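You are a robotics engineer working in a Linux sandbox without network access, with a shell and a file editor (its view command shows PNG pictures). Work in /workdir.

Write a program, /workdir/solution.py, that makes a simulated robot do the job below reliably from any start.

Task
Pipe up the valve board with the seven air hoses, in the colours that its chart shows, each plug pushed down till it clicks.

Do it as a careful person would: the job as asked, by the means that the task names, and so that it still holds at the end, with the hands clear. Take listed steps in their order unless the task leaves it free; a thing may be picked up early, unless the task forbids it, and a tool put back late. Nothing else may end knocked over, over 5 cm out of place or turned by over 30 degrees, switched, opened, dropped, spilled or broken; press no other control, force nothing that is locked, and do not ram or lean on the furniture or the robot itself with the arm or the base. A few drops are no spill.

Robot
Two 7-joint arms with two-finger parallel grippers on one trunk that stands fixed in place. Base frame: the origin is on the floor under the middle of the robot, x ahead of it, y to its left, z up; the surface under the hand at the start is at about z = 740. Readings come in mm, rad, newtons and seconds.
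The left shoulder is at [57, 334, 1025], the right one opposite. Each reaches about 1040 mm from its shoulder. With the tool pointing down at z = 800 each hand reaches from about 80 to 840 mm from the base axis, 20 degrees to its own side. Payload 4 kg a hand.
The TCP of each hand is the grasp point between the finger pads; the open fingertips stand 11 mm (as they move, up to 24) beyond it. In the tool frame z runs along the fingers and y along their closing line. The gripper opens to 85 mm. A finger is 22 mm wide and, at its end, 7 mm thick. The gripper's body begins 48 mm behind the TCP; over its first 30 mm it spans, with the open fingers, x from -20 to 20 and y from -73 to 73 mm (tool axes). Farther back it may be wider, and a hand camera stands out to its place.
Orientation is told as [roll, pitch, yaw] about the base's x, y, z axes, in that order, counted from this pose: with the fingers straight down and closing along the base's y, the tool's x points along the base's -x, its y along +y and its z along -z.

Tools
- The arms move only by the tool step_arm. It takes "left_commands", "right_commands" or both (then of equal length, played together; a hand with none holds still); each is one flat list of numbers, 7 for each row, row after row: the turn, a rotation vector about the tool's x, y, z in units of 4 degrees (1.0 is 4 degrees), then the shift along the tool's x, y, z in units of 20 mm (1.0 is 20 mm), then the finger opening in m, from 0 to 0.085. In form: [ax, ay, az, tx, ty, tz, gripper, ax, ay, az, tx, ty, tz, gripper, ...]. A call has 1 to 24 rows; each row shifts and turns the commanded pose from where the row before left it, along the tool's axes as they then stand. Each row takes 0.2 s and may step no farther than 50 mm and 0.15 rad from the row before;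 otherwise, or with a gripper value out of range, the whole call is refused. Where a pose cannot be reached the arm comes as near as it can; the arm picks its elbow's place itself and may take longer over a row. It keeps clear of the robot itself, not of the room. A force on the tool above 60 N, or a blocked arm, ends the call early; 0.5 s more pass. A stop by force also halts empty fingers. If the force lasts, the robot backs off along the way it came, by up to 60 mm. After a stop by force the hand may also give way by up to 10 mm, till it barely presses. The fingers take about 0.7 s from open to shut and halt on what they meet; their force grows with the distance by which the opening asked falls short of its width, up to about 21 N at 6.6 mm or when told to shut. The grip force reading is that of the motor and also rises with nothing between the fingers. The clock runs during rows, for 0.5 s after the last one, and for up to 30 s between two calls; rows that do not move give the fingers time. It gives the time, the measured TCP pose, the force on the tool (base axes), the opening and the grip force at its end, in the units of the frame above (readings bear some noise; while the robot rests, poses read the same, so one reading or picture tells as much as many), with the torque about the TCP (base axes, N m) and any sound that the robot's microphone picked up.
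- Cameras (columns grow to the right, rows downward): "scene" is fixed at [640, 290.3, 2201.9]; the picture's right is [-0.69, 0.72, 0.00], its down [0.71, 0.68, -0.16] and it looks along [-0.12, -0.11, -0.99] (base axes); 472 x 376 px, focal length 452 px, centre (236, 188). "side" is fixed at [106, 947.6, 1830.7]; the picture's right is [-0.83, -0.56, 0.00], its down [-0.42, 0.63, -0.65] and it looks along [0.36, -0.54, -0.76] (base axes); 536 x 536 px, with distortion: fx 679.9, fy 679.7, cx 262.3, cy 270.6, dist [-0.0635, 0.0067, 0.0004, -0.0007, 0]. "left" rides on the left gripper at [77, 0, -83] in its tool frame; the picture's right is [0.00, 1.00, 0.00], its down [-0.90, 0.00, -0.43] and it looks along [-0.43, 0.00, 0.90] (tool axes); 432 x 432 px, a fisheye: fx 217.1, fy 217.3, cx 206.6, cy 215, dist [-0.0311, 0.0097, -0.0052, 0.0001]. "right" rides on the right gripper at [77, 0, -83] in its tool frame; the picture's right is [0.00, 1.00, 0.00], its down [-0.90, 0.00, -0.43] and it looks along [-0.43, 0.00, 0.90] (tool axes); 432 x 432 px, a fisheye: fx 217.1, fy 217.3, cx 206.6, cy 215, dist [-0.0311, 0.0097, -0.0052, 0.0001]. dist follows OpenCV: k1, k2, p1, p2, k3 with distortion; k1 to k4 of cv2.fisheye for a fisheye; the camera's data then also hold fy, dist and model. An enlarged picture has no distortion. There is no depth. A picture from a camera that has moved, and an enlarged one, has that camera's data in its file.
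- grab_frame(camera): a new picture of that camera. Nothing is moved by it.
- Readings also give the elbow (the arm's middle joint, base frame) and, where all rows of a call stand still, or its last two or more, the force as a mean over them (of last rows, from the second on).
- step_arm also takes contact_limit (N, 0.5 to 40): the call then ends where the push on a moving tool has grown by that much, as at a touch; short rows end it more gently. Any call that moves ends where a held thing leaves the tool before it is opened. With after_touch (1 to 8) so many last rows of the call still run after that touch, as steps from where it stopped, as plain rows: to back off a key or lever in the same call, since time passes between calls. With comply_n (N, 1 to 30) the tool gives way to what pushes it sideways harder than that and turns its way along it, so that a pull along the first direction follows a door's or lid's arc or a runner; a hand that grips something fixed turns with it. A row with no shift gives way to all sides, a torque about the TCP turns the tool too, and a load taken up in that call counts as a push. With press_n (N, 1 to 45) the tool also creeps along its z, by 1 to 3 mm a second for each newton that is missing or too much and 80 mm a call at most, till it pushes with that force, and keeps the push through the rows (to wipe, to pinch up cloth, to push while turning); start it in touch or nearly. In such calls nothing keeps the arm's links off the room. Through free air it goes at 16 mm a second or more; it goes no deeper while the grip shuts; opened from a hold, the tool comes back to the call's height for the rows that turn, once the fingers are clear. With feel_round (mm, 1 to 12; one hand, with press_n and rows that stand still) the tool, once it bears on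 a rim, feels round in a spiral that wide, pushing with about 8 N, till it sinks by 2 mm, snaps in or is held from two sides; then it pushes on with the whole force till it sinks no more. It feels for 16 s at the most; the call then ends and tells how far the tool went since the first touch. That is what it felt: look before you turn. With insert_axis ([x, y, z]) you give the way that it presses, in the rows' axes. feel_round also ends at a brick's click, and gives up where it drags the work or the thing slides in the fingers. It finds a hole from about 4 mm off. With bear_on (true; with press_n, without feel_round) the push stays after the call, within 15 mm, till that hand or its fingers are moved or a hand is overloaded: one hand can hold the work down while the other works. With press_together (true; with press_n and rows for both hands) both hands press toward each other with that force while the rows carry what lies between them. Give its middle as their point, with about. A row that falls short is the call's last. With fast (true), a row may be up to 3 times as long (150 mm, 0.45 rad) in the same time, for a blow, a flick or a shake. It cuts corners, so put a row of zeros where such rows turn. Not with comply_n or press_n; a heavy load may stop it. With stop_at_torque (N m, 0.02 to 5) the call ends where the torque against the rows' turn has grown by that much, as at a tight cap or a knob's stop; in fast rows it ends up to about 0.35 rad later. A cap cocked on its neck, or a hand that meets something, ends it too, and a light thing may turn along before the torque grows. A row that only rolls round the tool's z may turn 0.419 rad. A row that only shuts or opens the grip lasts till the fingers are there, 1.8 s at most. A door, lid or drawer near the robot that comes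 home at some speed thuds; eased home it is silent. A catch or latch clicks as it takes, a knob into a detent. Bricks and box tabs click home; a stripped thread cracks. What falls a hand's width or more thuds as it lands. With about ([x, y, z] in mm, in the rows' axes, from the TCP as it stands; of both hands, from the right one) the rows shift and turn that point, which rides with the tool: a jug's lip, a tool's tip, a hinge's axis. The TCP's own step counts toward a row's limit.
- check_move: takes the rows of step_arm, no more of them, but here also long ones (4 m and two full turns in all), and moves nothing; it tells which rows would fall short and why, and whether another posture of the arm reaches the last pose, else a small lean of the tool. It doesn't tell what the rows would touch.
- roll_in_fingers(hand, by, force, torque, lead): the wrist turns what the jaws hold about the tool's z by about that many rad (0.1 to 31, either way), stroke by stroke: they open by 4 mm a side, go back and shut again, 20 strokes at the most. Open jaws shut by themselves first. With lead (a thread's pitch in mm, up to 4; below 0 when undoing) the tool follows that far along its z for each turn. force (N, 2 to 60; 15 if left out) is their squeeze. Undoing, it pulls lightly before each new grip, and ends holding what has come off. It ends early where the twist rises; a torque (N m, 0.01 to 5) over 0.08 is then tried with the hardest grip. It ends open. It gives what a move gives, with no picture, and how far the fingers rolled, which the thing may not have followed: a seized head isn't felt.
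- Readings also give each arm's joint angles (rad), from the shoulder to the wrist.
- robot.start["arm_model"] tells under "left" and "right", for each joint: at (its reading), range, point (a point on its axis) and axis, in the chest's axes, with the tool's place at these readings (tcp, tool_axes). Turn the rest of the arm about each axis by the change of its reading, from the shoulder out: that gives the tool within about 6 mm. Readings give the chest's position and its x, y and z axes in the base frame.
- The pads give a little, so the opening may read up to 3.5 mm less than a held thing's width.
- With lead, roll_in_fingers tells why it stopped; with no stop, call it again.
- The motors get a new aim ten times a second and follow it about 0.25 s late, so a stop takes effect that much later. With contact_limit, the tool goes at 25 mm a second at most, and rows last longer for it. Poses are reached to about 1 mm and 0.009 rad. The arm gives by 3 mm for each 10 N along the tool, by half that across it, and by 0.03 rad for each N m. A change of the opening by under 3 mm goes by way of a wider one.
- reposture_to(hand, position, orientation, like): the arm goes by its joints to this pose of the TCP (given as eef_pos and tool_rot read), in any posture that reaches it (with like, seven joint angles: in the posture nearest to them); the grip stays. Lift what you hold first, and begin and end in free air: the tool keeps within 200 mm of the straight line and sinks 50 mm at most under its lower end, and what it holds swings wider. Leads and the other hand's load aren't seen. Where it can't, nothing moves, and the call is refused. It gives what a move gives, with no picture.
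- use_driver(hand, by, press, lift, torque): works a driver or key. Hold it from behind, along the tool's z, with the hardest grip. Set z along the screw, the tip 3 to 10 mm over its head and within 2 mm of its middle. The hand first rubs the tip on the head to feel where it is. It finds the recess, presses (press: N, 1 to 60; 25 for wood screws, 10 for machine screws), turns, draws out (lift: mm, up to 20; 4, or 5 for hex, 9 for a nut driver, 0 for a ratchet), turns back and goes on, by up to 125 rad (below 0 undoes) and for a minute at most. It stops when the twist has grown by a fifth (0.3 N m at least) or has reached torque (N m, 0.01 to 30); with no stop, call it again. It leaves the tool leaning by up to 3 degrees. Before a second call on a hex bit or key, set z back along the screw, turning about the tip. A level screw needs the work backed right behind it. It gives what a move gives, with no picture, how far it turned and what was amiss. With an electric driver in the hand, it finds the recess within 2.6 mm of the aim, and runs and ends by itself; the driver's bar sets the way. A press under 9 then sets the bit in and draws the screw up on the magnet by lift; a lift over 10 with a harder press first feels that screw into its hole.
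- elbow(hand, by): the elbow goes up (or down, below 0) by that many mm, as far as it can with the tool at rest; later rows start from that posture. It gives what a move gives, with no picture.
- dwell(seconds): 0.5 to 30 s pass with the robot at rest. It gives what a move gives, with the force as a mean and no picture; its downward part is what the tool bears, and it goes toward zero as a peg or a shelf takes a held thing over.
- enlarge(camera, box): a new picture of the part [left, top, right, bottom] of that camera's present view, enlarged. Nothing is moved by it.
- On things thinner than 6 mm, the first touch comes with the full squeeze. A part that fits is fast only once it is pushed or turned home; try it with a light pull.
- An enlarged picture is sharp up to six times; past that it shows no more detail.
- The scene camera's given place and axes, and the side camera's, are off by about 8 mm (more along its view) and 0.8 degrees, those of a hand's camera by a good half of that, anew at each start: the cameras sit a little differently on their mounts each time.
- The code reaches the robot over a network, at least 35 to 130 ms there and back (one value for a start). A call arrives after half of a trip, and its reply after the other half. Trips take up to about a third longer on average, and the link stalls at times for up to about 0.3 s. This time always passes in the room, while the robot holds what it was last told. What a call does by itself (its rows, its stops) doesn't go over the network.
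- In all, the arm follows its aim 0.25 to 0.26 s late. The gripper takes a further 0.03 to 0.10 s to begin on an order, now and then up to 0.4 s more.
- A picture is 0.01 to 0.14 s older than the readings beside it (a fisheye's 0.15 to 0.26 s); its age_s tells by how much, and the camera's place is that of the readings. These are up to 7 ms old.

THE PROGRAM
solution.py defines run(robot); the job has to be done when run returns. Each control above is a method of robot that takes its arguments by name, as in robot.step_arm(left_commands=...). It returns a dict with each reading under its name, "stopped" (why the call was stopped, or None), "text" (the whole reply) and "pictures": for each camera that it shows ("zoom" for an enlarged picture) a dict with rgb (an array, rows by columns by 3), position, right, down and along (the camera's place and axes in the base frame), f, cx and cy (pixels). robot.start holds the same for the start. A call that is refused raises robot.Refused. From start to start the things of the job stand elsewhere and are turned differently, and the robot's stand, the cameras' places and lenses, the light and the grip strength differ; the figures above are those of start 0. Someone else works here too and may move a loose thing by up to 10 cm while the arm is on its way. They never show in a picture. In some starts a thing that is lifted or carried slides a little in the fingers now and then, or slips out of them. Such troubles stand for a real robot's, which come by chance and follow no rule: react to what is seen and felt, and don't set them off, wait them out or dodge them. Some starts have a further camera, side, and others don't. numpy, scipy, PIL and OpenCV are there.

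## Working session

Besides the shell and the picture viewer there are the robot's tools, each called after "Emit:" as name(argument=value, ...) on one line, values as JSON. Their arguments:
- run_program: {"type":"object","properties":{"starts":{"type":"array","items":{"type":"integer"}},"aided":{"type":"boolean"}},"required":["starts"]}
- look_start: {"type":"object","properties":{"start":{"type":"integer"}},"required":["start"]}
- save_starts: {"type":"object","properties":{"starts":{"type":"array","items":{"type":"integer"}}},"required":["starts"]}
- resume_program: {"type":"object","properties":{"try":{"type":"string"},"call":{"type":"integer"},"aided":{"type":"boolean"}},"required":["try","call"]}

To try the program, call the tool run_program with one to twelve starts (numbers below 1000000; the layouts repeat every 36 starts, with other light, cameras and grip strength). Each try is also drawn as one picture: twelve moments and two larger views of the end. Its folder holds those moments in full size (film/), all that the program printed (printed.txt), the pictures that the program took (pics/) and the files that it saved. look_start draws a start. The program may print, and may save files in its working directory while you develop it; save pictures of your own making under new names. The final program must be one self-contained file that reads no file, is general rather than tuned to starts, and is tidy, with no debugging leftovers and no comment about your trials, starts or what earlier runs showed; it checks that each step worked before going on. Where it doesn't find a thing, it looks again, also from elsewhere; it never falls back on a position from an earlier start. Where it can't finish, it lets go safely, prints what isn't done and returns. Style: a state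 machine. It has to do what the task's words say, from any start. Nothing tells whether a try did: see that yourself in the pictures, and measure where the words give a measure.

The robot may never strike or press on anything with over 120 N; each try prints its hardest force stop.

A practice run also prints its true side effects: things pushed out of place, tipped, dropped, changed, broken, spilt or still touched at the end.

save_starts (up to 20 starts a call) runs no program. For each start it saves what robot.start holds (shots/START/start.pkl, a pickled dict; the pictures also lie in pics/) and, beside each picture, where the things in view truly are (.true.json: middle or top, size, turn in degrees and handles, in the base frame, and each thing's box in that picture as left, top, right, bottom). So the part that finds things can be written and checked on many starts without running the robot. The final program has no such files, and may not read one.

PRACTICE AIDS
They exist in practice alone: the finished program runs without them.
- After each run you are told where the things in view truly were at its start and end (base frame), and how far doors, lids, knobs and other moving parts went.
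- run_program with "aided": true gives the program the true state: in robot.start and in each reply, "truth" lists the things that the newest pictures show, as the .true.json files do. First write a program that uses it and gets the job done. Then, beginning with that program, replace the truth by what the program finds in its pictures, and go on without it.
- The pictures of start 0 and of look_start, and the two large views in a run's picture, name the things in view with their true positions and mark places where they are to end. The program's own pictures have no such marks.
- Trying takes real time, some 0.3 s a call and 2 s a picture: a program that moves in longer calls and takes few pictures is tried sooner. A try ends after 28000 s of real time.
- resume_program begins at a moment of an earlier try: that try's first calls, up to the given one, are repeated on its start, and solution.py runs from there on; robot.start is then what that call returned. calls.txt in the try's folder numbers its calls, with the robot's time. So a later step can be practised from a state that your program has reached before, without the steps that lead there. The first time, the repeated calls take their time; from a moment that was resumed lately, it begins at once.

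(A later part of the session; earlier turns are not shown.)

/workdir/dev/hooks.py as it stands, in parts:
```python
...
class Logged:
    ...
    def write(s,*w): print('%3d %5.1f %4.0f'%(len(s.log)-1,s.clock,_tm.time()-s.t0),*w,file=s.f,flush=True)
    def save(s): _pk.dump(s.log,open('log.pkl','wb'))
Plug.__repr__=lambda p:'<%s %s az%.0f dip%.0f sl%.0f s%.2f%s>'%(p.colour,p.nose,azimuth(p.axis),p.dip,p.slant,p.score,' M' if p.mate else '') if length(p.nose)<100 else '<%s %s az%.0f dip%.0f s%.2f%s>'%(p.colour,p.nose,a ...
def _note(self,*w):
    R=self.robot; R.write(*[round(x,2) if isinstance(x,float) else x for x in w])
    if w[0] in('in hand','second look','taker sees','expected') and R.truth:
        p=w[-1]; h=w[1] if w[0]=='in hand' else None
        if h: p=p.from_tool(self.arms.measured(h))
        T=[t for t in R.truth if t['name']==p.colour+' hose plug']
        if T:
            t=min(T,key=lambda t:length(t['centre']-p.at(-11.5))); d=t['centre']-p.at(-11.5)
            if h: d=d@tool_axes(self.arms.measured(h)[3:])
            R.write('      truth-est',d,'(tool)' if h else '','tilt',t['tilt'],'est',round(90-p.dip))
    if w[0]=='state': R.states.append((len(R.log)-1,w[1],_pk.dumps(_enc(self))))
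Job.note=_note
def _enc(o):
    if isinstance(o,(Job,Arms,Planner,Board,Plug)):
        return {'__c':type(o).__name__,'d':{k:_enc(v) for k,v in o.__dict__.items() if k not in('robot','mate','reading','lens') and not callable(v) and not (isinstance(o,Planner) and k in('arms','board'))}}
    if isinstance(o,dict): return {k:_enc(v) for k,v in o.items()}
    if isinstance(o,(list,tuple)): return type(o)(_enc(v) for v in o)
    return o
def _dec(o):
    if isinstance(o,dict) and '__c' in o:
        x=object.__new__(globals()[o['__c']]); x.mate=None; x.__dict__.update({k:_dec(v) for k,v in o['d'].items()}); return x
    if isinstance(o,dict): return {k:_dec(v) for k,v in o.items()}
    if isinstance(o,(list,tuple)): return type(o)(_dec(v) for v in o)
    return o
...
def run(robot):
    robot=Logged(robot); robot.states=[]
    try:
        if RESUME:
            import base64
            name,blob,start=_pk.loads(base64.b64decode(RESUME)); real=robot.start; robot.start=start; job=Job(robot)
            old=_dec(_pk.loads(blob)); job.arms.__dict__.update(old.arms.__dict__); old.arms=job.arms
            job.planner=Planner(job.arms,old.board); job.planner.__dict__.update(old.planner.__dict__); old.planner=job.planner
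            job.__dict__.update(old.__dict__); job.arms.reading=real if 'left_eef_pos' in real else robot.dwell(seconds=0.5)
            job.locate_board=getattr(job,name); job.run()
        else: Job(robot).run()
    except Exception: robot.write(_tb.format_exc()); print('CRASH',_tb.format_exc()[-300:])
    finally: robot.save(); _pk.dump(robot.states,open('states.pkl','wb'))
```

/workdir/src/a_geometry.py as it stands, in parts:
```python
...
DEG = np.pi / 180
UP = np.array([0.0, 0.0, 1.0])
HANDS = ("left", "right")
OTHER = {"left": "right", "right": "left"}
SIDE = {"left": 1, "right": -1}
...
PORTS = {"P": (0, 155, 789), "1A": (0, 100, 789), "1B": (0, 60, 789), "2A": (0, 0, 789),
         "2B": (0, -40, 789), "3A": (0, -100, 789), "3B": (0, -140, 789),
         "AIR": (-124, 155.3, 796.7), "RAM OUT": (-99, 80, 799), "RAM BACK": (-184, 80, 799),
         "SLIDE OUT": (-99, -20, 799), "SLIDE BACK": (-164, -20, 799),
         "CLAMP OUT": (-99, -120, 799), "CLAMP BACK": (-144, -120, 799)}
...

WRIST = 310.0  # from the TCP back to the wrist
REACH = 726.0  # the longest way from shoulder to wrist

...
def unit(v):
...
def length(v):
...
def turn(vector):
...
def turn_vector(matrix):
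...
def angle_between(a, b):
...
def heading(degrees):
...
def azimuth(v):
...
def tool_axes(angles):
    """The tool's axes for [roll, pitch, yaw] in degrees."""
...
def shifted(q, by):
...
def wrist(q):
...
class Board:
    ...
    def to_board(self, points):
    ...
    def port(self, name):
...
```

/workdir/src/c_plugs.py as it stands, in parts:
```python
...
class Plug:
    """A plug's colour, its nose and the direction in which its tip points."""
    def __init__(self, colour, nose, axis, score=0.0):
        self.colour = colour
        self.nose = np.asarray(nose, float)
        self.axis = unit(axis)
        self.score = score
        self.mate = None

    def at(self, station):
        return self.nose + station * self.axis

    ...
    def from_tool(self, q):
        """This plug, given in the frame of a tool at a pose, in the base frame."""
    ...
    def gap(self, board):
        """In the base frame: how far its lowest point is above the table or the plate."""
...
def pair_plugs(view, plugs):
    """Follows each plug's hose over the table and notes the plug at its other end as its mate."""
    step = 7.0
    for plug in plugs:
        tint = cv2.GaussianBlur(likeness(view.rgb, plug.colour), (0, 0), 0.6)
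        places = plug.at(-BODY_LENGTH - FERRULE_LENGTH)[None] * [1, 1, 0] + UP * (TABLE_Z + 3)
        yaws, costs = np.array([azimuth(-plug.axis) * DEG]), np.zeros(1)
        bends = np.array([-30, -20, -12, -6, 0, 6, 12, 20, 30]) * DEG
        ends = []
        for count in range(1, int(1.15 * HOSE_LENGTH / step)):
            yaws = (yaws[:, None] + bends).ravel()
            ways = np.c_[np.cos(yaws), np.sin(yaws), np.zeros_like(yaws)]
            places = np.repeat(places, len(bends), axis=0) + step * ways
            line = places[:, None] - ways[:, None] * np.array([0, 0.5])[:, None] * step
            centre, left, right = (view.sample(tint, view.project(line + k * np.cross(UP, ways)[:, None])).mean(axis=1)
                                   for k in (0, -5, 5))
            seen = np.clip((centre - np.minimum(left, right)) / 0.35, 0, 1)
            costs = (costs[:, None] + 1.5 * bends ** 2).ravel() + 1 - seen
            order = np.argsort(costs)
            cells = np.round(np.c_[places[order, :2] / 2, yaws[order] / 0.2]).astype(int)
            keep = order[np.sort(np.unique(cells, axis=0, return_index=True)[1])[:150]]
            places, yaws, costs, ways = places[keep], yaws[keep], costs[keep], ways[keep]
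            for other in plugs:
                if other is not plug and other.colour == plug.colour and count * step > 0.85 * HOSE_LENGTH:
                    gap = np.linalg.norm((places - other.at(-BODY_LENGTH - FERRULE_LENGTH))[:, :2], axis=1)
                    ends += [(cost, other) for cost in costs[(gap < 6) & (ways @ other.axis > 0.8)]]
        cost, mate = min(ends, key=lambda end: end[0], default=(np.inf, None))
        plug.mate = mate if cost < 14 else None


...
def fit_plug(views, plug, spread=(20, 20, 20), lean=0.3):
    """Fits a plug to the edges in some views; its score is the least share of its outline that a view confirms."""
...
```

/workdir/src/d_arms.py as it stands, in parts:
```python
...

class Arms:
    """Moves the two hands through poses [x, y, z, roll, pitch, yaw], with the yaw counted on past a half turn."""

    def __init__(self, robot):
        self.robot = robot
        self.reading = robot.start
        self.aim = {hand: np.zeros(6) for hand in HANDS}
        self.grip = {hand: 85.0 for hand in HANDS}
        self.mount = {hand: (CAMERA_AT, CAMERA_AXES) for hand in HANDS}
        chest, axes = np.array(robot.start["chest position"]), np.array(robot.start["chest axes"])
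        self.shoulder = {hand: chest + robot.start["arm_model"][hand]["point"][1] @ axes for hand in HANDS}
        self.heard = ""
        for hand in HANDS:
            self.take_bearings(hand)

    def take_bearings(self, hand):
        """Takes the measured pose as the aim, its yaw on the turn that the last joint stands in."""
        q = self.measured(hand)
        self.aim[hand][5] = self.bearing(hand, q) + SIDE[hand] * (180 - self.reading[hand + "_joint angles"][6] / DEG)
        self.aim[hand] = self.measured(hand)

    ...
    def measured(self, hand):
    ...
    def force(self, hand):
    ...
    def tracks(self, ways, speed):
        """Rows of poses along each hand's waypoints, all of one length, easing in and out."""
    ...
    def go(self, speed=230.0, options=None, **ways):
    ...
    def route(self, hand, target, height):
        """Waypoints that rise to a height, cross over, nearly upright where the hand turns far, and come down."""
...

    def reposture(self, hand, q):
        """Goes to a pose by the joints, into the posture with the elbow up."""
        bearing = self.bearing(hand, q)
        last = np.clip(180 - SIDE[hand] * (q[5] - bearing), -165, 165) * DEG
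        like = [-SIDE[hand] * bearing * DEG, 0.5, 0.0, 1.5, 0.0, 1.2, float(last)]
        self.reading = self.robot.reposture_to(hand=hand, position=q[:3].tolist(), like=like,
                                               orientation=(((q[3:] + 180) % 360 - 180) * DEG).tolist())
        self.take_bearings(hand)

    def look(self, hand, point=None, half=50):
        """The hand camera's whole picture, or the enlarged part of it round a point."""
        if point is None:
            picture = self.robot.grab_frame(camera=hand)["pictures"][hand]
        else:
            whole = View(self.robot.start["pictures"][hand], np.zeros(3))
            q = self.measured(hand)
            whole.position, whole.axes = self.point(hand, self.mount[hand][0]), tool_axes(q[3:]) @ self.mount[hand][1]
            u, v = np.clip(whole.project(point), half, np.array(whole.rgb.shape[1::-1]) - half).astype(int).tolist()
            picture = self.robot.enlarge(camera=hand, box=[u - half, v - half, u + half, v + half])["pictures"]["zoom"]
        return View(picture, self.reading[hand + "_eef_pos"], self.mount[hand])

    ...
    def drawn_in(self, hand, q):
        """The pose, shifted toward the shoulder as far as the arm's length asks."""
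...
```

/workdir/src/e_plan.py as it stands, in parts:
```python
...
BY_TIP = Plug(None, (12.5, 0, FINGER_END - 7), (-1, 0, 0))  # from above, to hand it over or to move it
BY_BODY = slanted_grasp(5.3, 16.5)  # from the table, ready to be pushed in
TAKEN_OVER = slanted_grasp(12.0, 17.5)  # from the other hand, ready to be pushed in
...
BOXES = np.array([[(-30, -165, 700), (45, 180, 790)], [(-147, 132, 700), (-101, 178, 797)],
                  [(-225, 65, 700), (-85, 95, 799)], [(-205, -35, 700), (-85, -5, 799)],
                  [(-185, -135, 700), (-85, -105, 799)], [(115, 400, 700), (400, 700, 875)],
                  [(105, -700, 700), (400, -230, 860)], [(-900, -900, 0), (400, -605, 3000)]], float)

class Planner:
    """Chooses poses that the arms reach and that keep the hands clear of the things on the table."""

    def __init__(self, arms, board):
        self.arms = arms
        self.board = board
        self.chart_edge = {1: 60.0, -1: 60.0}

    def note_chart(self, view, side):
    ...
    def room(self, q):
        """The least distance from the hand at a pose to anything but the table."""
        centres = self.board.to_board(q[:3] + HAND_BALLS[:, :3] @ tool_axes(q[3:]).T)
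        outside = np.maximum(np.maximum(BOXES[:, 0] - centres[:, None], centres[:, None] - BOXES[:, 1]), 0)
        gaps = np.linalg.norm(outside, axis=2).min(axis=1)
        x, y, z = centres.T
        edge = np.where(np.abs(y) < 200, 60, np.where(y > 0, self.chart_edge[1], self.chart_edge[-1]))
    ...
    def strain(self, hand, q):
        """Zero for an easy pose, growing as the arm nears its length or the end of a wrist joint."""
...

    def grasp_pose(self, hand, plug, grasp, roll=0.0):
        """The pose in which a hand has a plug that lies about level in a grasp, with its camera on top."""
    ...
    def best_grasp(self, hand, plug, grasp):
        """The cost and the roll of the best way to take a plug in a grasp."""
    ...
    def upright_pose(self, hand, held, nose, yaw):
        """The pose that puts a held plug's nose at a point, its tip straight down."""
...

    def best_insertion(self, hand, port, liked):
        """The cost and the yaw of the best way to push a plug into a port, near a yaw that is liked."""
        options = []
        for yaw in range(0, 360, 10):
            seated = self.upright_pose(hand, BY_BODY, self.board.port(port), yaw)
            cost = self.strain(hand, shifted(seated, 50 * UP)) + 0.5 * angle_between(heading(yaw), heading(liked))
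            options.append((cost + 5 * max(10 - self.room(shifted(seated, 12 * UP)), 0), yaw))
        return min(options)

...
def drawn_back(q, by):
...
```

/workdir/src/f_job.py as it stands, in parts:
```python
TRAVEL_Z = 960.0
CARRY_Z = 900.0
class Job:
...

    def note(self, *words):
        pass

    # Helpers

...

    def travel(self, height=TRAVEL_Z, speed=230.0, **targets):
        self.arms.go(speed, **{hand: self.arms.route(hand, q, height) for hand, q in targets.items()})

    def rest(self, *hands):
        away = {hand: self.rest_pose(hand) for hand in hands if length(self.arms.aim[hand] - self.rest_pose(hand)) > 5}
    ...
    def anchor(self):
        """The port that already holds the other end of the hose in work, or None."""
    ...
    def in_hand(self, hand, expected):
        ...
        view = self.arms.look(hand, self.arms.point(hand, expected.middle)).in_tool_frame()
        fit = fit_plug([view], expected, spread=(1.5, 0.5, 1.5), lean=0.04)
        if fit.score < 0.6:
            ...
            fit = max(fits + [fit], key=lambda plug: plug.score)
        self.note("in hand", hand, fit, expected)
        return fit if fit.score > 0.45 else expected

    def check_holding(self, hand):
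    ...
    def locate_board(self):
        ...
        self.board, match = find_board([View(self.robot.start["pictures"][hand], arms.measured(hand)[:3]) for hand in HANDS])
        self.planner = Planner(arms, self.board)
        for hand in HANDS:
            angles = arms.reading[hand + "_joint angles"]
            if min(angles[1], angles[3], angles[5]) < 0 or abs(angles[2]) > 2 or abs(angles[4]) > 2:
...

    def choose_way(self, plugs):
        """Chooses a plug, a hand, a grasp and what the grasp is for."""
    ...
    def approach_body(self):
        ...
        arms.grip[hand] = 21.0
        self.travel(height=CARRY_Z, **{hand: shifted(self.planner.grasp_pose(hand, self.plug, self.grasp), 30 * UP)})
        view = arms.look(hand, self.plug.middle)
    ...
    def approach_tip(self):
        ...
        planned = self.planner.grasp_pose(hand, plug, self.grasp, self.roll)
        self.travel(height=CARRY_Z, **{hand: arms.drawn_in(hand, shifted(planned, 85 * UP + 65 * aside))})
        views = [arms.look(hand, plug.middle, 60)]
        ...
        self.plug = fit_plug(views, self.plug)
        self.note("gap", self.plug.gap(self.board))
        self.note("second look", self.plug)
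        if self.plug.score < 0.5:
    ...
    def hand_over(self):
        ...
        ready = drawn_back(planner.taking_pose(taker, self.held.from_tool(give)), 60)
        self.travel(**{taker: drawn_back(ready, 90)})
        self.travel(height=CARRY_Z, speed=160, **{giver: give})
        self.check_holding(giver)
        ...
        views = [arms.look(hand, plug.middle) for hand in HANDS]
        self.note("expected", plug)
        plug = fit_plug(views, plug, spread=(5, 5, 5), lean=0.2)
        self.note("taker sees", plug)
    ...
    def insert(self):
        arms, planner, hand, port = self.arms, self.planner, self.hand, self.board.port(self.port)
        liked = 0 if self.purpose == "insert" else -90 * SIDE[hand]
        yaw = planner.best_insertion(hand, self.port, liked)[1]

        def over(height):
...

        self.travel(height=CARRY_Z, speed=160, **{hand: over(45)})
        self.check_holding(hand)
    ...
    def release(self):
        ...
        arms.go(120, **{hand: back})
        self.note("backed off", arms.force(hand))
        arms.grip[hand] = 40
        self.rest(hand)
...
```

```bash
cd /workdir/dev; cat > ik1.py <<'E'
from lib import *
import sys
def model(start,hand):
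    m=start['arm_model'][hand]; return m
L=pickle.load(open('../runs/%s/log.pkl'%sys.argv[1],'rb')); hand=sys.argv[2]
m=L[0][2]['arm_model'][hand]
if len(sys.argv)>3:
    for k,v in m.items(): print(k,np.round(v,3).tolist())
chest=np.array(L[0][2]['chest position'])
P=np.array(m['point']); A=np.array(m['axis']); at=np.array(m['at'])
def fk(j):
    R=np.eye(3); t=np.zeros(3); pts=[]; axs=[]
    for i in range(7):
        p=R@P[i]+t; a=R@A[i]; pts.append(p); axs.append(a)
        Q=turn(a*(j[i]-at[i])); R=Q@R; t=Q@(t-p)+p
    return R@np.array(m['tcp'])+t+chest,R@np.array(m['tool_axes']).T,np.array(pts)+chest,np.array(axs)
S=P[1]+chest
def swivel(e,w):
    u=unit(w-S); up=unit(UP-u*(u@UP)); return np.degrees(np.arctan2((e-S)@np.cross(up,u),(e-S)@up))
def step(j,p,R,W=np.ones(7)):
    for _ in range(6):
        p0,R0,pts,axs=fk(j); J=np.r_[np.cross(axs,p0-pts).T/1000,axs.T]; e=np.r_[(p-p0)/1000,turn_vector(R@R0.T)]
        j=j+W*(J.T@np.linalg.solve((J*W)@J.T+1e-6*np.eye(6),e))
    return j
last=L[0][2]
for i,(n,k,r) in enumerate(L):
    if n=='step_arm' and hand+'_commands' in k:
        rows=np.reshape(k[hand+'_commands'],(-1,7)); j=np.array(last[hand+'_joint angles']); p,R,_,_=fk(j)
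        for row in rows:
            p=p+R@row[3:6]*20; R=R@turn(row[:3]*4*DEG); j=step(j,p,R)
        q=np.r_[r[hand+'_eef_pos'],np.degrees(r[hand+'_tool_rot'])]; q0=np.r_[last[hand+'_eef_pos'],np.degrees(last[hand+'_tool_rot'])]
        if len(rows)>3 and not r['stopped']: print(i,len(rows),q.round(),'sw %.0f -> %.0f  pinv %.0f'%(swivel(np.array(last[hand+'_elbow']),wrist(q0)),swivel(np.array(r[hand+'_elbow']),wrist(q)),swivel(fk(j)[2][3],wrist(q))),np.round(r[hand+'_elbow']))
    if hand+'_eef_pos' in r: last=r
E
python3 ik1.py 015_start13 right 1 | head -28; python3 ik1.py 015_start0 right | tail -12;  python3 ik1.py 015_start13 left | tail -16
```

```text
at [0.076, 0.326, -0.568, 1.387, 0.174, 1.478, 2.505]
range [[-3.054, 3.054], [-2.199, 2.199], [-3.054, 3.054], [0.035, 2.531], [-3.054, 3.054], [-2.042, 2.042], [-3.054, 3.054]]
point [[60.0, -330.0, -128.4], [60.4, -335.4, 0.0], [128.1, -336.6, 199.3], [191.7, -326.3, 399.7], [355.0, -197.8, 381.6], [439.7, -135.0, 371.8], [439.6, -134.9, 204.3]]
axis [[0.0, 0.0, 1.0], [-0.076, 0.997, 0.0], [-0.32, -0.024, -0.947], [-0.572, 0.802, 0.172], [-0.801, -0.592, 0.092], [-0.594, 0.804, -0.0], [-0.0, 0.0, 1.0]]
54 7 [ 584. -218.  961.    0.    0.  -90.] sw 18 -> 7  pinv 7 [ 289. -258. 1369.]
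67 24 [ 582.   -0. 1021.    0.  -33.  101.] sw 7 -> 20  pinv 21 [ 310. -194. 1337.]
68 4 [ 584.   42. 1032.   -0.  -56.   90.] sw 20 -> 14  pinv 13 [ 303. -223. 1352.]
73 5 [582. 167. 945.   0. -59.  90.] sw 14 -> 12  pinv 12 [ 340. -159. 1296.]
81 6 [604. 183. 874.   0. -30.  90.] sw 11 -> 27  pinv 25 [ 322.  -77. 1234.]
88 4 [605. 157. 857.  -0. -31.  90.] sw 24 -> 23  pinv 23 [ 329.  -90. 1243.]
89 24 [ 586. -143.  959.    0.   -6. -110.] sw 23 -> 15  pinv 15 [ 299. -184. 1337.]
90 4 [ 579. -221.  958.    0.    0.  -90.] sw 15 -> 9  pinv 10 [ 284. -251. 1371.]
92 21 [ 678. -162.  851.   -6.    0.  130.] sw 9 -> 34  pinv 34 [ 356. -148. 1262.]
94 4 [ 728. -114.  797.   -6.    0.  130.] sw 34 -> 36  pinv 37 [ 396. -143. 1187.]
101 4 [ 730. -117.  816.   -6.    0.  128.] sw 38 -> 38  pinv 38 [ 399. -141. 1192.]
105 24 [572. -79. 920.  -1.  43. -95.] sw 38 -> -11  pinv -9 [ 330. -361. 1347.]
1 14 [528. 393. 960.   0.   0.  90.] sw 49 -> 31  pinv 30 [ 246.  484. 1368.]
2 13 [478. 113. 930.  -0.   0. 170.] sw 31 -> 16  pinv 17 [ 275.  301. 1386.]
4 16 [548.  63. 880.  -0.  50.  90.] sw 16 -> 64  pinv 63 [ 385.  552. 1174.]
6 18 [609.  93. 920.   0. -20.   7.] sw 64 -> 47  pinv 47 [ 379.  354. 1298.]
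8 14 [528. 393. 960.  -0.   0.  90.] sw 47 -> 37  pinv 37 [ 250.  510. 1357.]
18 12 [698. 339. 792.   0.  60. 110.] sw 37 -> 72  pinv 71 [ 316.  665. 1040.]
24 4 [696. 339. 813.  -1.  60. 110.] sw 72 -> 71  pinv 71 [ 310.  672. 1057.]
26 24 [638.  67. 900.  -0. -28.  -0.] sw 71 -> 35  pinv 38 [ 364.  316. 1316.]
34 4 [613.  61. 861.   0. -30.  -0.] sw 31 -> 31  pinv 31 [ 360.  294. 1319.]
35 17 [533. 390. 961.   1.  -0.  90.] sw 31 -> 24  pinv 25 [ 250.  457. 1379.]
37 8 [617. 247. 851.   1.  -1. 130.] sw 24 -> 21  pinv 21 [ 370.  364. 1308.]
39 4 [665. 291. 795.   1.  -1. 126.] sw 21 -> 23  pinv 23 [ 412.  386. 1253.]
46 4 [667. 289. 815.   0.   0. 126.] sw 22 -> 23  pinv 23 [ 402.  386. 1265.]
50 12 [535. 161. 924.  -0.  53.  90.] sw 24 -> 59  pinv 58 [ 314.  606. 1217.]
60 8 [533. 389. 959.  -0.   0.  90.] sw 59 -> 32  pinv 33 [ 248.  489. 1365.]Traceback (most recent call last):
  File "/workdir/dev/ik1.py", line 8, in <module>
    for k,v in m.items(): print(k,np.round(v,3).tolist())
                                  ~~~~~~~~^^^^^
    return _wrapfunc(a, 'round', decimals=decimals, out=out)
    return _wrapit(obj, method, *args, **kwds)
    result = getattr(arr, method)(*args, **kwds)
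numpy._core._exceptions._UFuncOutputCastingError: Cannot cast ufunc 'multiply' output from dtype('float64') to dtype('bool') with casting rule 'same_kind'
```

```bash
cd /workdir/dev; python3 -c "
import pickle
L=pickle.load(open('../runs/015_start0/log.pkl','rb'))
r=L[114][2]; print(r['right_eef_pos'],r['right_elbow'])
"; ls ../runs/015_start7/film; python3 - <<'E'
import cv2,glob,numpy as np
F=sorted(glob.glob('/workdir/runs/015_start7/film/*.png'))[3:10]
ims=[cv2.resize(cv2.imread(f),(480,384)) for f in F[:6]]
cv2.imwrite('/workdir/v/m.png',np.vstack([np.hstack(ims[:3]),np.hstack(ims[3:6])]))
E
```

```text
[537.5, -79.1, 932.7] [349.5, -436.4, 1315.1]
00_0s.png
01_7s.png
02_15s.png
03_23s.png
04_31s.png
05_39s.png
06_51s.png
07_57s.png
08_63s.png
09_69s.png
10_75s.png
11_79s.png
```

View /workdir/v/m.png

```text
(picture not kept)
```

```bash
cd /workdir && cat > dev/ed.py <<'E'
def sub(f,a,b,n=1):
    f='/workdir/src/'+f; t=open(f).read(); assert a in t,(f,a); open(f,'w').write(t.replace(a,b,n))
def between(f,a,b,new):
    f='/workdir/src/'+f; t=open(f).read(); i=t.index(a); j=t.index(b,i) if b else len(t); open(f,'w').write(t[:i]+new+t[j:])
E
PYTHONPATH=dev python3 - <<'E'
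from ed import *
sub('d_arms.py','''class Arms:
''','''class Linkage:
    """One arm's joints, to tell ahead what rows will do to them."""

    def __init__(self, start, hand):
        model, chest, axes = start["arm_model"][hand], np.array(start["chest position"]), np.array(start["chest axes"])
        self.zero, self.limits = np.array(model["at"]), np.array(model["range"])
        self.points = chest + np.vstack([model["point"], model["tcp"]]) @ axes
        self.axes = np.vstack([model["axis"], model["tool_axes"]]) @ axes

    def placed(self, joints):
        """Points on the seven joints and the TCP; the joints' axes and the tool's."""
        points, axes = self.points.copy(), self.axes.copy()
        for i, change in enumerate(joints - self.zero):
            rotation = turn(axes[i] * change)
            points[i:] = (points[i:] - points[i]) @ rotation.T + points[i]
            axes[i:] = axes[i:] @ rotation.T
        return points, axes

    def follow(self, joints, q, swing=0.0):
        """The joints after the least change that reaches a near pose, the elbow swung left by about so many rad."""
        for step in range(3):
            points, axes = self.placed(joints)
            rates = np.r_[np.cross(axes[:7], points[7] - points[:7]).T / 1000, axes[:7].T]
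            miss = np.r_[(q[:3] - points[7]) / 1000, turn_vector(tool_axes(q[3:]) @ axes[7:])]
            joints = joints + rates.T @ np.linalg.solve(rates @ rates.T + 1e-4 * np.eye(6), miss)
            if swing and step == 0:
                idle = np.linalg.svd(rates)[2][-1]
                joints = joints + idle * swing / ((idle[:3] @ axes[:3]) @ unit(points[1] - points[5]))
        return joints

    def excess(self, joints, track, wall_y):
        """How far a track would take the elbow past its room by the wall, or a joint past its range, in mm."""
        worst = 0.0
        for q in track:
            joints = self.follow(joints, q)
            beyond = np.max(np.maximum(self.limits[:, 0] - joints, joints - self.limits[:, 1])) + 0.04
            worst = max(worst, 300 * beyond, wall_y + ELBOW_ROOM - self.placed(joints)[0][3, 1])
        return worst


class Arms:
''')
sub('a_geometry.py','''
WRIST = 310.0''','''WALL_Y = -610.0

ELBOW_ROOM = 105.0  # what the elbow's middle keeps from the wall
WRIST = 310.0''')
between('d_arms.py','        chest, axes = np.array(robot.start["chest position"])','        self.heard = ""','''        self.linkage = {hand: Linkage(robot.start, hand) for hand in HANDS}
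        self.shoulder = {hand: self.linkage[hand].points[1] for hand in HANDS}
''')
between('d_arms.py','    def reposture(self, hand, q):','    def look(','''    def joints(self, hand):
        return np.array(self.reading[hand + "_joint angles"])

    def reposture(self, hand, q, like=None):
        """Goes to a pose by the joints, into the posture nearest to a given one, or else with the elbow up."""
        if like is None:
            bearing = self.bearing(hand, q)
            last = np.clip(180 - SIDE[hand] * (q[5] - bearing), -165, 165) * DEG
            like = np.array([-SIDE[hand] * bearing * DEG, 0.5, 0.0, 1.5, 0.0, 1.2, last])
        self.reading = self.robot.reposture_to(hand=hand, position=q[:3].tolist(), like=like.tolist(),
                                               orientation=(((q[3:] + 180) % 360 - 180) * DEG).tolist())
        self.take_bearings(hand)

    def prepare(self, hand, way, wall_y):
        """Swings the elbow first where a way would take it to the wall or a joint to its end."""
        linkage, track = self.linkage[hand], self.tracks({hand: way}, 300)[hand]
        options = [(linkage.excess(self.joints(hand), track, wall_y), self.joints(hand))]
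        if options[0][0] == 0:
            return
        for swing in (0.17, -0.17):
            joints = self.joints(hand)
            for count in range(1, 7):
                joints = linkage.follow(joints, self.aim[hand], swing)
                options.append((linkage.excess(joints, track, wall_y) + count, joints))
                if options[-1][0] == count:
                    break
        best = min(options, key=lambda option: option[0])
        self.note("elbow", hand, round(options[0][0]), round(best[0]), best[1] - options[0][1])
        if best is not options[0]:
            self.reposture(hand, self.aim[hand], best[1])

''')
sub('d_arms.py','''    def take_bearings(''','''    def note(self, *words):
        pass

    def take_bearings(''')
sub('dev/../../dev/hooks.py'.replace('dev/../',''),'Job.note=_note','Job.note=_note\nArms.note=lambda s,*w:s.robot.write(*w)')
sub('../dev/hooks.py',"'reading','lens')","'reading','linkage')")
# hose curl
sub('c_plugs.py','''        self.mate = None

''','''        self.mate = None
        self.curl = 0.0

''')
sub('c_plugs.py','''"""Follows each plug's hose over the table and notes the plug at its other end as its mate."""''','''"""Follows each plug's hose over the table; notes the plug at its other end and how far it turns left."""''')
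sub('c_plugs.py','''                    ends += [(cost, other) for cost in costs[(gap < 6) & (ways @ other.axis > 0.8)]]
        cost, mate = min(ends, key=lambda end: end[0], default=(np.inf, None))
        plug.mate = mate if cost < 14 else None
''','''                    ends += [(costs[i], other, yaws[i]) for i in np.flatnonzero((gap < 6) & (ways @ other.axis > 0.8))]
        cost, mate, yaw = min(ends, key=lambda end: end[0], default=(np.inf, None, 0))
        if cost < 14:
            plug.mate, plug.curl = mate, yaw / DEG - azimuth(-plug.axis)
''')
sub('../dev/hooks.py',"x.mate=None;","x.mate=None; x.curl=0;")
sub('../dev/hooks.py',"' M' if p.mate else '')\n","' M%.0f'%p.curl if p.mate else '')\n")
# planner
sub('e_plan.py','[(-900, -900, 0), (400, -605, 3000)]','[(-900, -900, 0), (400, WALL_Y, 3000)]')
sub('e_plan.py','''    def __init__(self, arms, board):
        self.arms = arms
        self.board = board
''','''    def __init__(self, arms, board):
        self.arms = arms
        self.board = board
        self.seated = set()
''')
sub('e_plan.py','''        outside = np.maximum(np.maximum(BOXES[:, 0] - centres[:, None], centres[:, None] - BOXES[:, 1]), 0)
''','''        boxes = np.array([*BOXES, *(np.add(PORTS[port], [(-6, -6, 0), (6, 6, 40)]) for port in self.seated)])
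        outside = np.maximum(np.maximum(boxes[:, 0] - centres[:, None], centres[:, None] - boxes[:, 1]), 0)
''')
sub('e_plan.py','''    def best_insertion(self, hand, port, liked):
        """The cost and the yaw of the best way to push a plug into a port, near a yaw that is liked."""
        options = []
        for yaw in range(0, 360, 10):
            seated = self.upright_pose(hand, BY_BODY, self.board.port(port), yaw)
            cost = self.strain(hand, shifted(seated, 50 * UP)) + 0.5 * angle_between(heading(yaw), heading(liked))
            options.append((cost + 5 * max(10 - self.room(shifted(seated, 12 * UP)), 0), yaw))
''','''    def best_insertion(self, hand, grasp, port, liked):
        """The cost and the yaw of the best way to push a plug into a port, near a yaw that is liked."""
        options = []
        for yaw in range(0, 360, 10):
            seated = self.upright_pose(hand, grasp, self.board.port(port), yaw)
            cost = 0.5 * self.strain(hand, shifted(seated, 45 * UP)) + angle_between(heading(yaw), heading(liked)) ** 2 / 50
            options.append((cost + 10 * max(6 - self.room(seated), 0), yaw))
''')
# job
between('f_job.py','    def travel(','    def rest(','''    def travel(self, height=TRAVEL_Z, speed=230.0, then=(), **targets):
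        """Takes hands over the things to their targets, with the elbows set for that and for poses that follow."""
        for hand, q in targets.items():
            self.arms.prepare(hand, [*self.arms.route(hand, q, height), *then], self.board.origin[1] + WALL_Y)
        self.arms.go(speed, **{hand: self.arms.route(hand, q, height) for hand, q in targets.items()})

''')
sub('f_job.py','''        self.planner = Planner(arms, self.board)
''','''        self.planner = Planner(arms, self.board)
        self.planner.seated = self.seated
''')
sub('../dev/hooks.py',"old.planner=job.planner","old.planner=job.planner; job.planner.seated=old.seated")
between('f_job.py','    def choose_way(','    def grasp_pose(','''    def liked_yaw(self, plug, inserter, handed):
        """The yaw for pushing a plug in that leaves its hose untwisted, and bent toward where its free end lies."""
        if self.anchor() is not None:
            return -90 * SIDE[inserter] if handed else 0
        outward = np.sign(self.board.to_board(plug.nose)[1])
        return 0 if outward * plug.curl * (-1 if handed else 1) >= 0 else 180

    def choose_way(self, plugs):
        """Chooses a plug, a hand, a grasp and what the grasp is for."""
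        planner, options, first = self.planner, [], self.anchor() is None
        for plug in plugs:
            for hand in HANDS:
                direct, passed = (planner.best_insertion(h, grasp, self.port, self.liked_yaw(plug, h, h != hand))[0]
                                  for h, grasp in ((hand, BY_BODY), (OTHER[hand], TAKEN_OVER)))
                by_body, by_tip = (planner.best_grasp(hand, plug, grasp) for grasp in (BY_BODY, BY_TIP))
                across = 100 * (SIDE[hand] * self.board.to_board(plug.nose)[1] < 0)
                options += [(by_body[0] + direct + (0 if first else 300) + across, plug, hand, BY_BODY, 0, "insert"),
                            (by_tip[0] + passed + 120 + across, plug, hand, BY_TIP, by_tip[1], "hand over"),
                            (by_tip[0] + direct + (300 if first else 600) + across, plug, hand, BY_TIP, by_tip[1], "move")]
        cost, self.plug, self.hand, grasp, self.roll, self.purpose = min(options, key=lambda option: option[0])
        self.grasp = Plug(self.plug.colour, grasp.nose, grasp.axis)
        handed = self.purpose == "hand over"
        self.liked = self.liked_yaw(self.plug, OTHER[self.hand] if handed else self.hand, handed)
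        self.note("way", self.port, np.round(cost), self.plug, self.hand, self.roll, self.purpose, self.liked)
        return cost < np.inf

''')
sub('f_job.py','''        liked = 0 if self.purpose == "insert" else -90 * SIDE[hand]
        yaw = planner.best_insertion(hand, self.port, liked)[1]
''','''        yaw = planner.best_insertion(hand, self.held, self.port, self.liked)[1]
''')
sub('f_job.py','''        self.travel(height=CARRY_Z, speed=160, **{hand: over(45)})''','''        self.travel(height=860 if self.anchor() is None else CARRY_Z, speed=160, then=[over(0)], **{hand: over(30)})''')
sub('f_job.py','''        self.travel(height=CARRY_Z, **{hand: shifted(self.planner.grasp_pose(hand, self.plug, self.grasp), 30 * UP)})''','''        planned = self.planner.grasp_pose(hand, self.plug, self.grasp)
        self.travel(height=CARRY_Z, then=[planned], **{hand: shifted(planned, 30 * UP)})''')
sub('f_job.py','''        self.travel(height=CARRY_Z, **{hand: arms.drawn_in(hand, shifted(planned, 85 * UP + 65 * aside))})''','''        self.travel(height=CARRY_Z, then=[planned], **{hand: arms.drawn_in(hand, shifted(planned, 85 * UP + 65 * aside))})''')
sub('f_job.py','''        self.travel(**{taker: drawn_back(ready, 90)})
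        self.travel(height=CARRY_Z, speed=160, **{giver: give})''','''        self.travel(then=[drawn_back(ready, -60)], **{taker: drawn_back(ready, 90)})
        self.travel(height=CARRY_Z, speed=160, then=[drawn_back(give, 70)], **{giver: give})''')
sub('f_job.py','''        self.note("expected", plug)
''','')
sub('f_job.py','''        self.note("gap", self.plug.gap(self.board))
''','')
sub('f_job.py','''        self.note("backed off", arms.force(hand))
''','')
sub('f_job.py','self.note("in hand", hand, fit, expected)','self.note("in hand", hand, expected)')
between('f_job.py','        fit = fit_plug([view], expected, spread','        self.note("in hand"','')
sub('f_job.py','''        return fit if fit.score > 0.45 else expected
''','')
# quieter truth lines
between('../dev/hooks.py','def _note(','Job.note=_note','''def _note(self,*w):
    R=self.robot; extra=[]
    if w[0] in('in hand','second look','taker sees') and R.truth:
        p=w[-1]; h=w[1] if w[0]=='in hand' else None
        if h: p=p.from_tool(self.arms.measured(h))
        T=[t for t in R.truth if t['name']==p.colour+' hose plug']
        if T:
            t=min(T,key=lambda t:length(t['centre']-p.at(-11.5))); d=t['centre']-p.at(-11.5)
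            if h: d=d@tool_axes(self.arms.measured(h)[3:])
            if length(d)<40: extra=['| T-e',d,'tilt %d/%d'%(t['tilt'],round(90-p.dip))]
    R.write(*[round(x,2) if isinstance(x,float) else x for x in w],*extra)
    if w[0]=='state': R.states.append((len(R.log)-1,w[1],_pk.dumps(_enc(self))))
''')
E
./build.sh; cd dev; cat > t6.py <<'E'
from lib import *
L=pickle.load(open('../runs/015_start13/log.pkl','rb')); k=Linkage(L[0][2],'right'); r=L[71][2]
j=np.array(r['right_joint angles']); q=np.r_[r['right_eef_pos'],np.degrees(r['right_tool_rot'])]
print(k.placed(j)[0][[3,7]],r['right_elbow'],q)
for i in range(3): j=k.follow(j,q,0.17); print(j,k.placed(j)[0][[3,7]].ravel())
E
python3 t6.py; python3 fake.py | cut -c1-120 | head -40
```

```text
1213 solution.py
[[ 253.33 -334.32 1398.48]
 [ 533.13 -268.7   961.22]] [251.6, -333.7, 1397.7] [ 533.3  -269.4   961.2     0.11   -0.29  -90.13]
[ 0.22  0.47  0.14  1.53 -0.06  1.15  1.5 ] [ 247.25 -294.17 1399.89  533.3  -269.4   961.2 ]
[ 0.43  0.49  0.47  1.54 -0.23  1.17  1.65] [ 244.29 -251.38 1394.83  533.3  -269.4   961.2 ]
[ 0.62  0.54  0.78  1.55 -0.39  1.21  1.79] [ 245.03 -207.84 1382.5   533.3  -269.4   961.2 ]
3 0.11459155902616465 0.0
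   2A 0.0 <blue [712. 165. 746.] az-80> left 0 insert 0
   2B 120.0 <white [ 692. -316.  746.] az120> right 0 hand over 0
   1B 0.0 <white [611. 204. 746.] az-100> left 0 insert 0
   3A 59.0 <blue [ 556. -340.  746.] az100> right 0 insert 0
   1A 0.0 <blue [712. 165. 746.] az-80> left 0 insert 0
   3B 138.0 <white [ 692. -316.  746.] az120> right 0 hand over 0
   P 0.0 <red [449. 152. 746.] az-70> left 0 insert 0
{1: 150.0, -1: 150.0} [536.   172.97 922.67   0.    60.    90.  ] [ 536.   -228.97  922.67    0.     60.    -90.  ] 0.13
7 0.0 0.0
   2A 40.0 <blue [652. 332. 746.] az-90> left 0 insert 0
   2B 120.0 <white [ 585. -214.  746.] az90> right 0 hand over 0
   1B 1.0 <white [580. 337. 746.] az-80> left 0 insert 0
   3A 0.0 <blue [ 520. -156.  746.] az110> right 0 insert 0
   1A 42.0 <blue [652. 332. 746.] az-90> left 0 insert 0
   3B 120.0 <white [ 585. -214.  746.] az90> right 0 hand over 0
   P 4.0 <red [375. 278. 746.] az-70> left 0 insert 0
{1: 88.0, -1: 50.0} [476.   316.97 922.67   0.    60.    90.  ] [476.   -84.97 922.67   0.    60.   -90.  ] 0.1430225372
13 0.11459155902616465 0.0
   2A 0.0 <blue [709. 305. 746.] az-70> left 0 insert 0
   2B 0.0 <white [ 666. -170.  746.] az70> right 0 insert 0
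   1B 0.0 <white [608. 294. 746.] az-90> left 0 insert 0
   3A 0.0 <blue [ 526. -191.  746.] az60> right 0 insert 0
   1A 2.0 <blue [709. 305. 746.] az-70> left 0 insert 0
   3B 0.0 <white [ 666. -170.  746.] az70> right 0 insert 0
   P 2.0 <red [455. 317. 746.] az-100> left 0 insert 0
{1: 150.0, -1: 112.0} [528.   324.97 922.67   0.    60.    90.  ] [528.   -76.97 922.67   0.    60.   -90.  ] 0.14137721
25 0.0 0.0
   2A 120.0 <blue [619. 179. 746.] az-100> left 0 hand over 0
   2B 2.0 <white [ 646. -366.  746.] az60> right 0 insert 0
   1B 0.0 <white [573. 180. 746.] az-100> left 0 insert 0
   3A 2.0 <blue [ 541. -337.  746.] az70> right 0 insert 0
   1A 114.0 <blue [619. 179. 746.] az-100> left 0 insert 180
   3B 6.0 <white [ 646. -366.  746.] az60> right 0 insert 0
   P 0.0 <red [408. 149. 746.] az-100> left 0 insert 0
{1: 148.0, -1: 150.0} [484.   168.97 922.67   0.    60.    90.  ] [ 484.   -232.97  922.67    0.     60.    -90.  ] 0.14
26 360.0 0.0
   2A 0.0 <blue [574. 316. 746.] az-90> left 0 insert 0
   2B 9.0 <white [ 760. -184.  746.] az80> right 0 insert 0
   1B 22.0 <white [668. 340. 746.] az-90> left 0 insert 0
```

```bash
cd /workdir && PYTHONPATH=dev python3 - <<'E'
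from ed import *
between('d_arms.py','        options = [(linkage.excess(','    def look(','''        postures = [self.joints(hand)]
        options = [(linkage.excess(postures[0], track, wall_y), [])]
        for swing in (0.17, -0.17) if options[0][0] else ():
            del postures[1:]
            for count in range(1, 7):
                postures.append(linkage.follow(postures[-1], self.aim[hand], swing))
                options.append((linkage.excess(postures[-1], track, wall_y) + count, postures[:0:-2][::-1]))
                if options[-1][0] == count:
                    break
        if options[0][0]: self.note("elbow", hand, np.array([o[0] for o in options]))
        q = self.aim[hand]
        for posture in min(options, key=lambda option: option[0])[1]:
            self.reposture(hand, q, posture)

''')
E
./build.sh
cat > dev/n.sh <<'E'
#!/bin/bash
# n.sh run [pattern]: compact notes
grep -v " state \|survey\|calibration\| down \|first look\|over port\|heard: snap$\|   force" /workdir/runs/$1/notes.txt | grep -E "${2:-.}" | sed -E 's/ +/ /g; s/^ ?([0-9]+) [0-9.]+ [0-9]+/\1/' | cut -c1-${W:-150}
E
chmod +x dev/n.sh
```

```text
1212 solution.py
```

Emit:
run_program(starts=[13,0,7], aided=true)

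```text
start 13: the program ran to its end; ended at 391 s after 269 calls; force stops 0; side effects: ah blue1 b is still touched; ah white4 is still touched; ah blue5 is still touched; picture: runs/016_start13/film.png
truly, at the start (base frame, mm): red air hose middle [461.0, 444.0, 743.0]; red hose plug middle [420.0, 338.0, 746.0], turned 169.0 degrees; red hose plug middle [460.0, 330.0, 746.0], turned -10.0 degrees; blue air hose middle [527.0, 450.0, 743.0]; blue hose plug middle [500.0, 340.0, 746.0], turned 176.0 degrees; blue hose plug middle [540.0, 337.0, 746.0], turned -3.0 degrees; blue air hose middle [441.0, -293.0, 744.0]; blue hose plug middle [476.0, -185.0, 746.0], turned 150.0 degrees; blue hose plug middle [518.0, -206.0, 746.0], turned 149.0 degrees; blue air hose middle [650.0, 424.0, 744.0]; blue hose plug middle [667.0, 315.0, 746.0], turned 18.0 degrees; blue hose plug middle [703.0, 320.0, 746.0], turned 20.0 degrees; white air hose middle [418.0, -316.0, 744.0]; white hose plug middle [387.0, -200.0, 746.0], turned -168.0 degrees; white hose plug middle [420.0, -210.0, 747.0], turned -155.0 degrees; white air hose middle [595.0, 420.0, 743.0]
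truly, at the end (base frame, mm): red air hose middle [461.0, 444.0, 743.0]; red hose plug middle [420.0, 338.0, 746.0], turned 169.0 degrees; red hose plug middle [460.0, 330.0, 746.0], turned -10.0 degrees; blue air hose middle [695.0, 224.0, 788.0]; blue hose plug middle [564.0, 290.0, 747.0], turned 68.0 degrees; blue hose plug middle [652.0, 160.0, 835.0], turned 161.0 degrees; blue air hose middle [607.0, -79.0, 800.0]; blue hose plug middle [555.0, -60.0, 810.0], turned 133.0 degrees; blue hose plug middle [655.0, -40.0, 800.0], turned -4.0 degrees; blue air hose middle [639.0, 136.0, 846.0]; blue hose plug middle [555.0, 140.0, 810.0], turned 45.0 degrees; blue hose plug middle [654.0, 60.0, 800.0], turned -168.0 degrees; white air hose middle [579.0, -117.0, 762.0]; white hose plug middle [487.0, -165.0, 747.0], turned -73.0 degrees; white hose plug middle [467.0, -139.0, 747.0], turned -75.0 degrees; white air hose middle [569.0, 93.0, 878.0]
Not plugged in: 1A, SLIDE OUT, 3B, CLAMP BACK, P, AIR

start 0: the program ran to its end; ended at 206 s after 142 calls; force stops 0; side effects: ah white6 a is still touched; ah blue5 is still touched; ah white6 is still touched; picture: runs/016_start0/film.png
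truly, at the start (base frame, mm): red air hose middle [450.0, 495.0, 743.0]; red hose plug middle [413.0, 388.0, 746.0], turned 170.0 degrees; red hose plug middle [452.0, 381.0, 746.0], turned -9.0 degrees; blue air hose middle [527.0, 491.0, 743.0]; blue hose plug middle [537.0, 378.0, 746.0], turned -165.0 degrees; blue hose plug middle [575.0, 389.0, 746.0], turned 16.0 degrees; blue air hose middle [585.0, -247.0, 743.0]; blue hose plug middle [593.0, -133.0, 746.0], turned 165.0 degrees; blue hose plug middle [632.0, -143.0, 746.0], turned -14.0 degrees; blue air hose middle [786.0, 474.0, 743.0]; blue hose plug middle [761.0, 363.0, 746.0], turned 177.0 degrees; blue hose plug middle [800.0, 361.0, 746.0], turned -2.0 degrees; white air hose middle [510.0, -247.0, 743.0]; white hose plug middle [486.0, -136.0, 746.0], turned -178.0 degrees; white hose plug middle [526.0, -134.0, 746.0], turned -178.0 degrees; white air hose middle [628.0, 518.0, 743.0]
truly, at the end (base frame, mm): red air hose middle [450.0, 495.0, 743.0]; red hose plug middle [413.0, 388.0, 746.0], turned 170.0 degrees; red hose plug middle [452.0, 381.0, 746.0], turned -9.0 degrees; blue air hose middle [527.0, 491.0, 743.0]; blue hose plug middle [537.0, 378.0, 746.0], turned -165.0 degrees; blue hose plug middle [575.0, 389.0, 746.0], turned 16.0 degrees; blue air hose middle [585.0, -247.0, 743.0]; blue hose plug middle [593.0, -133.0, 746.0], turned 165.0 degrees; blue hose plug middle [632.0, -143.0, 746.0], turned -14.0 degrees; blue air hose middle [618.0, 102.0, 824.0]; blue hose plug middle [704.0, 110.0, 800.0], turned -2.0 degrees; blue hose plug middle [605.0, 190.0, 809.0], turned 111.0 degrees; white air hose middle [510.0, -247.0, 743.0]; white hose plug middle [486.0,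 -136.0, 746.0], turned -178.0 degrees; white hose plug middle [526.0, -134.0, 746.0], turned -178.0 degrees; white air hose middle [628.0, 518.0, 743.0]
Not plugged in: 2B, RAM BACK, 1B, SLIDE BACK, 3A, CLAMP OUT, 1A, SLIDE OUT, 3B, CLAMP BACK, P, AIR

start 7: the program ran to its end; ended at 130 s after 96 calls; force stops 0; side effects: none; picture: runs/016_start7/film.png
truly, at the start (base frame, mm): red air hose middle [308.0, 390.0, 743.0]; red hose plug middle [333.0, 280.0, 746.0], turned -157.0 degrees; red hose plug middle [370.0, 295.0, 746.0], turned -157.0 degrees; blue air hose middle [505.0, 421.0, 745.0]; blue hose plug middle [450.0, 323.0, 746.0], turned -23.0 degrees; blue hose plug middle [479.0, 311.0, 746.0], turned -20.0 degrees; blue air hose middle [533.0, -282.0, 743.0]; blue hose plug middle [483.0, -180.0, 746.0], turned -164.0 degrees; blue hose plug middle [521.0, -169.0, 746.0], turned 16.0 degrees; blue air hose middle [623.0, 460.0, 743.0]; blue hose plug middle [605.0, 348.0, 746.0], turned -180.0 degrees; blue hose plug middle [645.0, 349.0, 746.0], turned 1.0 degrees; white air hose middle [348.0, -307.0, 743.0]; white hose plug middle [344.0, -193.0, 746.0], turned 171.0 degrees; white hose plug middle [384.0, -199.0, 746.0], turned 171.0 degrees; white air hose middle [526.0, 451.0, 745.0]
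truly, at the end (base frame, mm): red air hose middle [308.0, 390.0, 743.0]; red hose plug middle [333.0, 280.0, 746.0], turned -157.0 degrees; red hose plug middle [370.0, 295.0, 746.0], turned -157.0 degrees; blue air hose middle [504.0, 421.0, 745.0]; blue hose plug middle [449.0, 324.0, 747.0], turned -23.0 degrees; blue hose plug middle [479.0, 311.0, 747.0], turned -20.0 degrees; blue air hose middle [533.0, -282.0, 743.0]; blue hose plug middle [483.0, -180.0, 746.0], turned -164.0 degrees; blue hose plug middle [521.0, -169.0, 746.0], turned 16.0 degrees; blue air hose middle [652.0, 166.0, 813.0]; blue hose plug middle [581.0, 304.0, 749.0], turned 54.0 degrees; white air hose middle [348.0, -307.0, 743.0]; white hose plug middle [344.0, -193.0, 746.0], turned 171.0 degrees; white hose plug middle [384.0, -199.0, 746.0], turned 171.0 degrees; white air hose middle [524.0, 451.0, 745.0]; white hose plug middle [538.0, 335.0, 747.0], turned -163.0 degrees
Not plugged in: RAM OUT, 2B, RAM BACK, 1B, SLIDE BACK, 3A, CLAMP OUT, 1A, SLIDE OUT, 3B, CLAMP BACK, P, AIR
```

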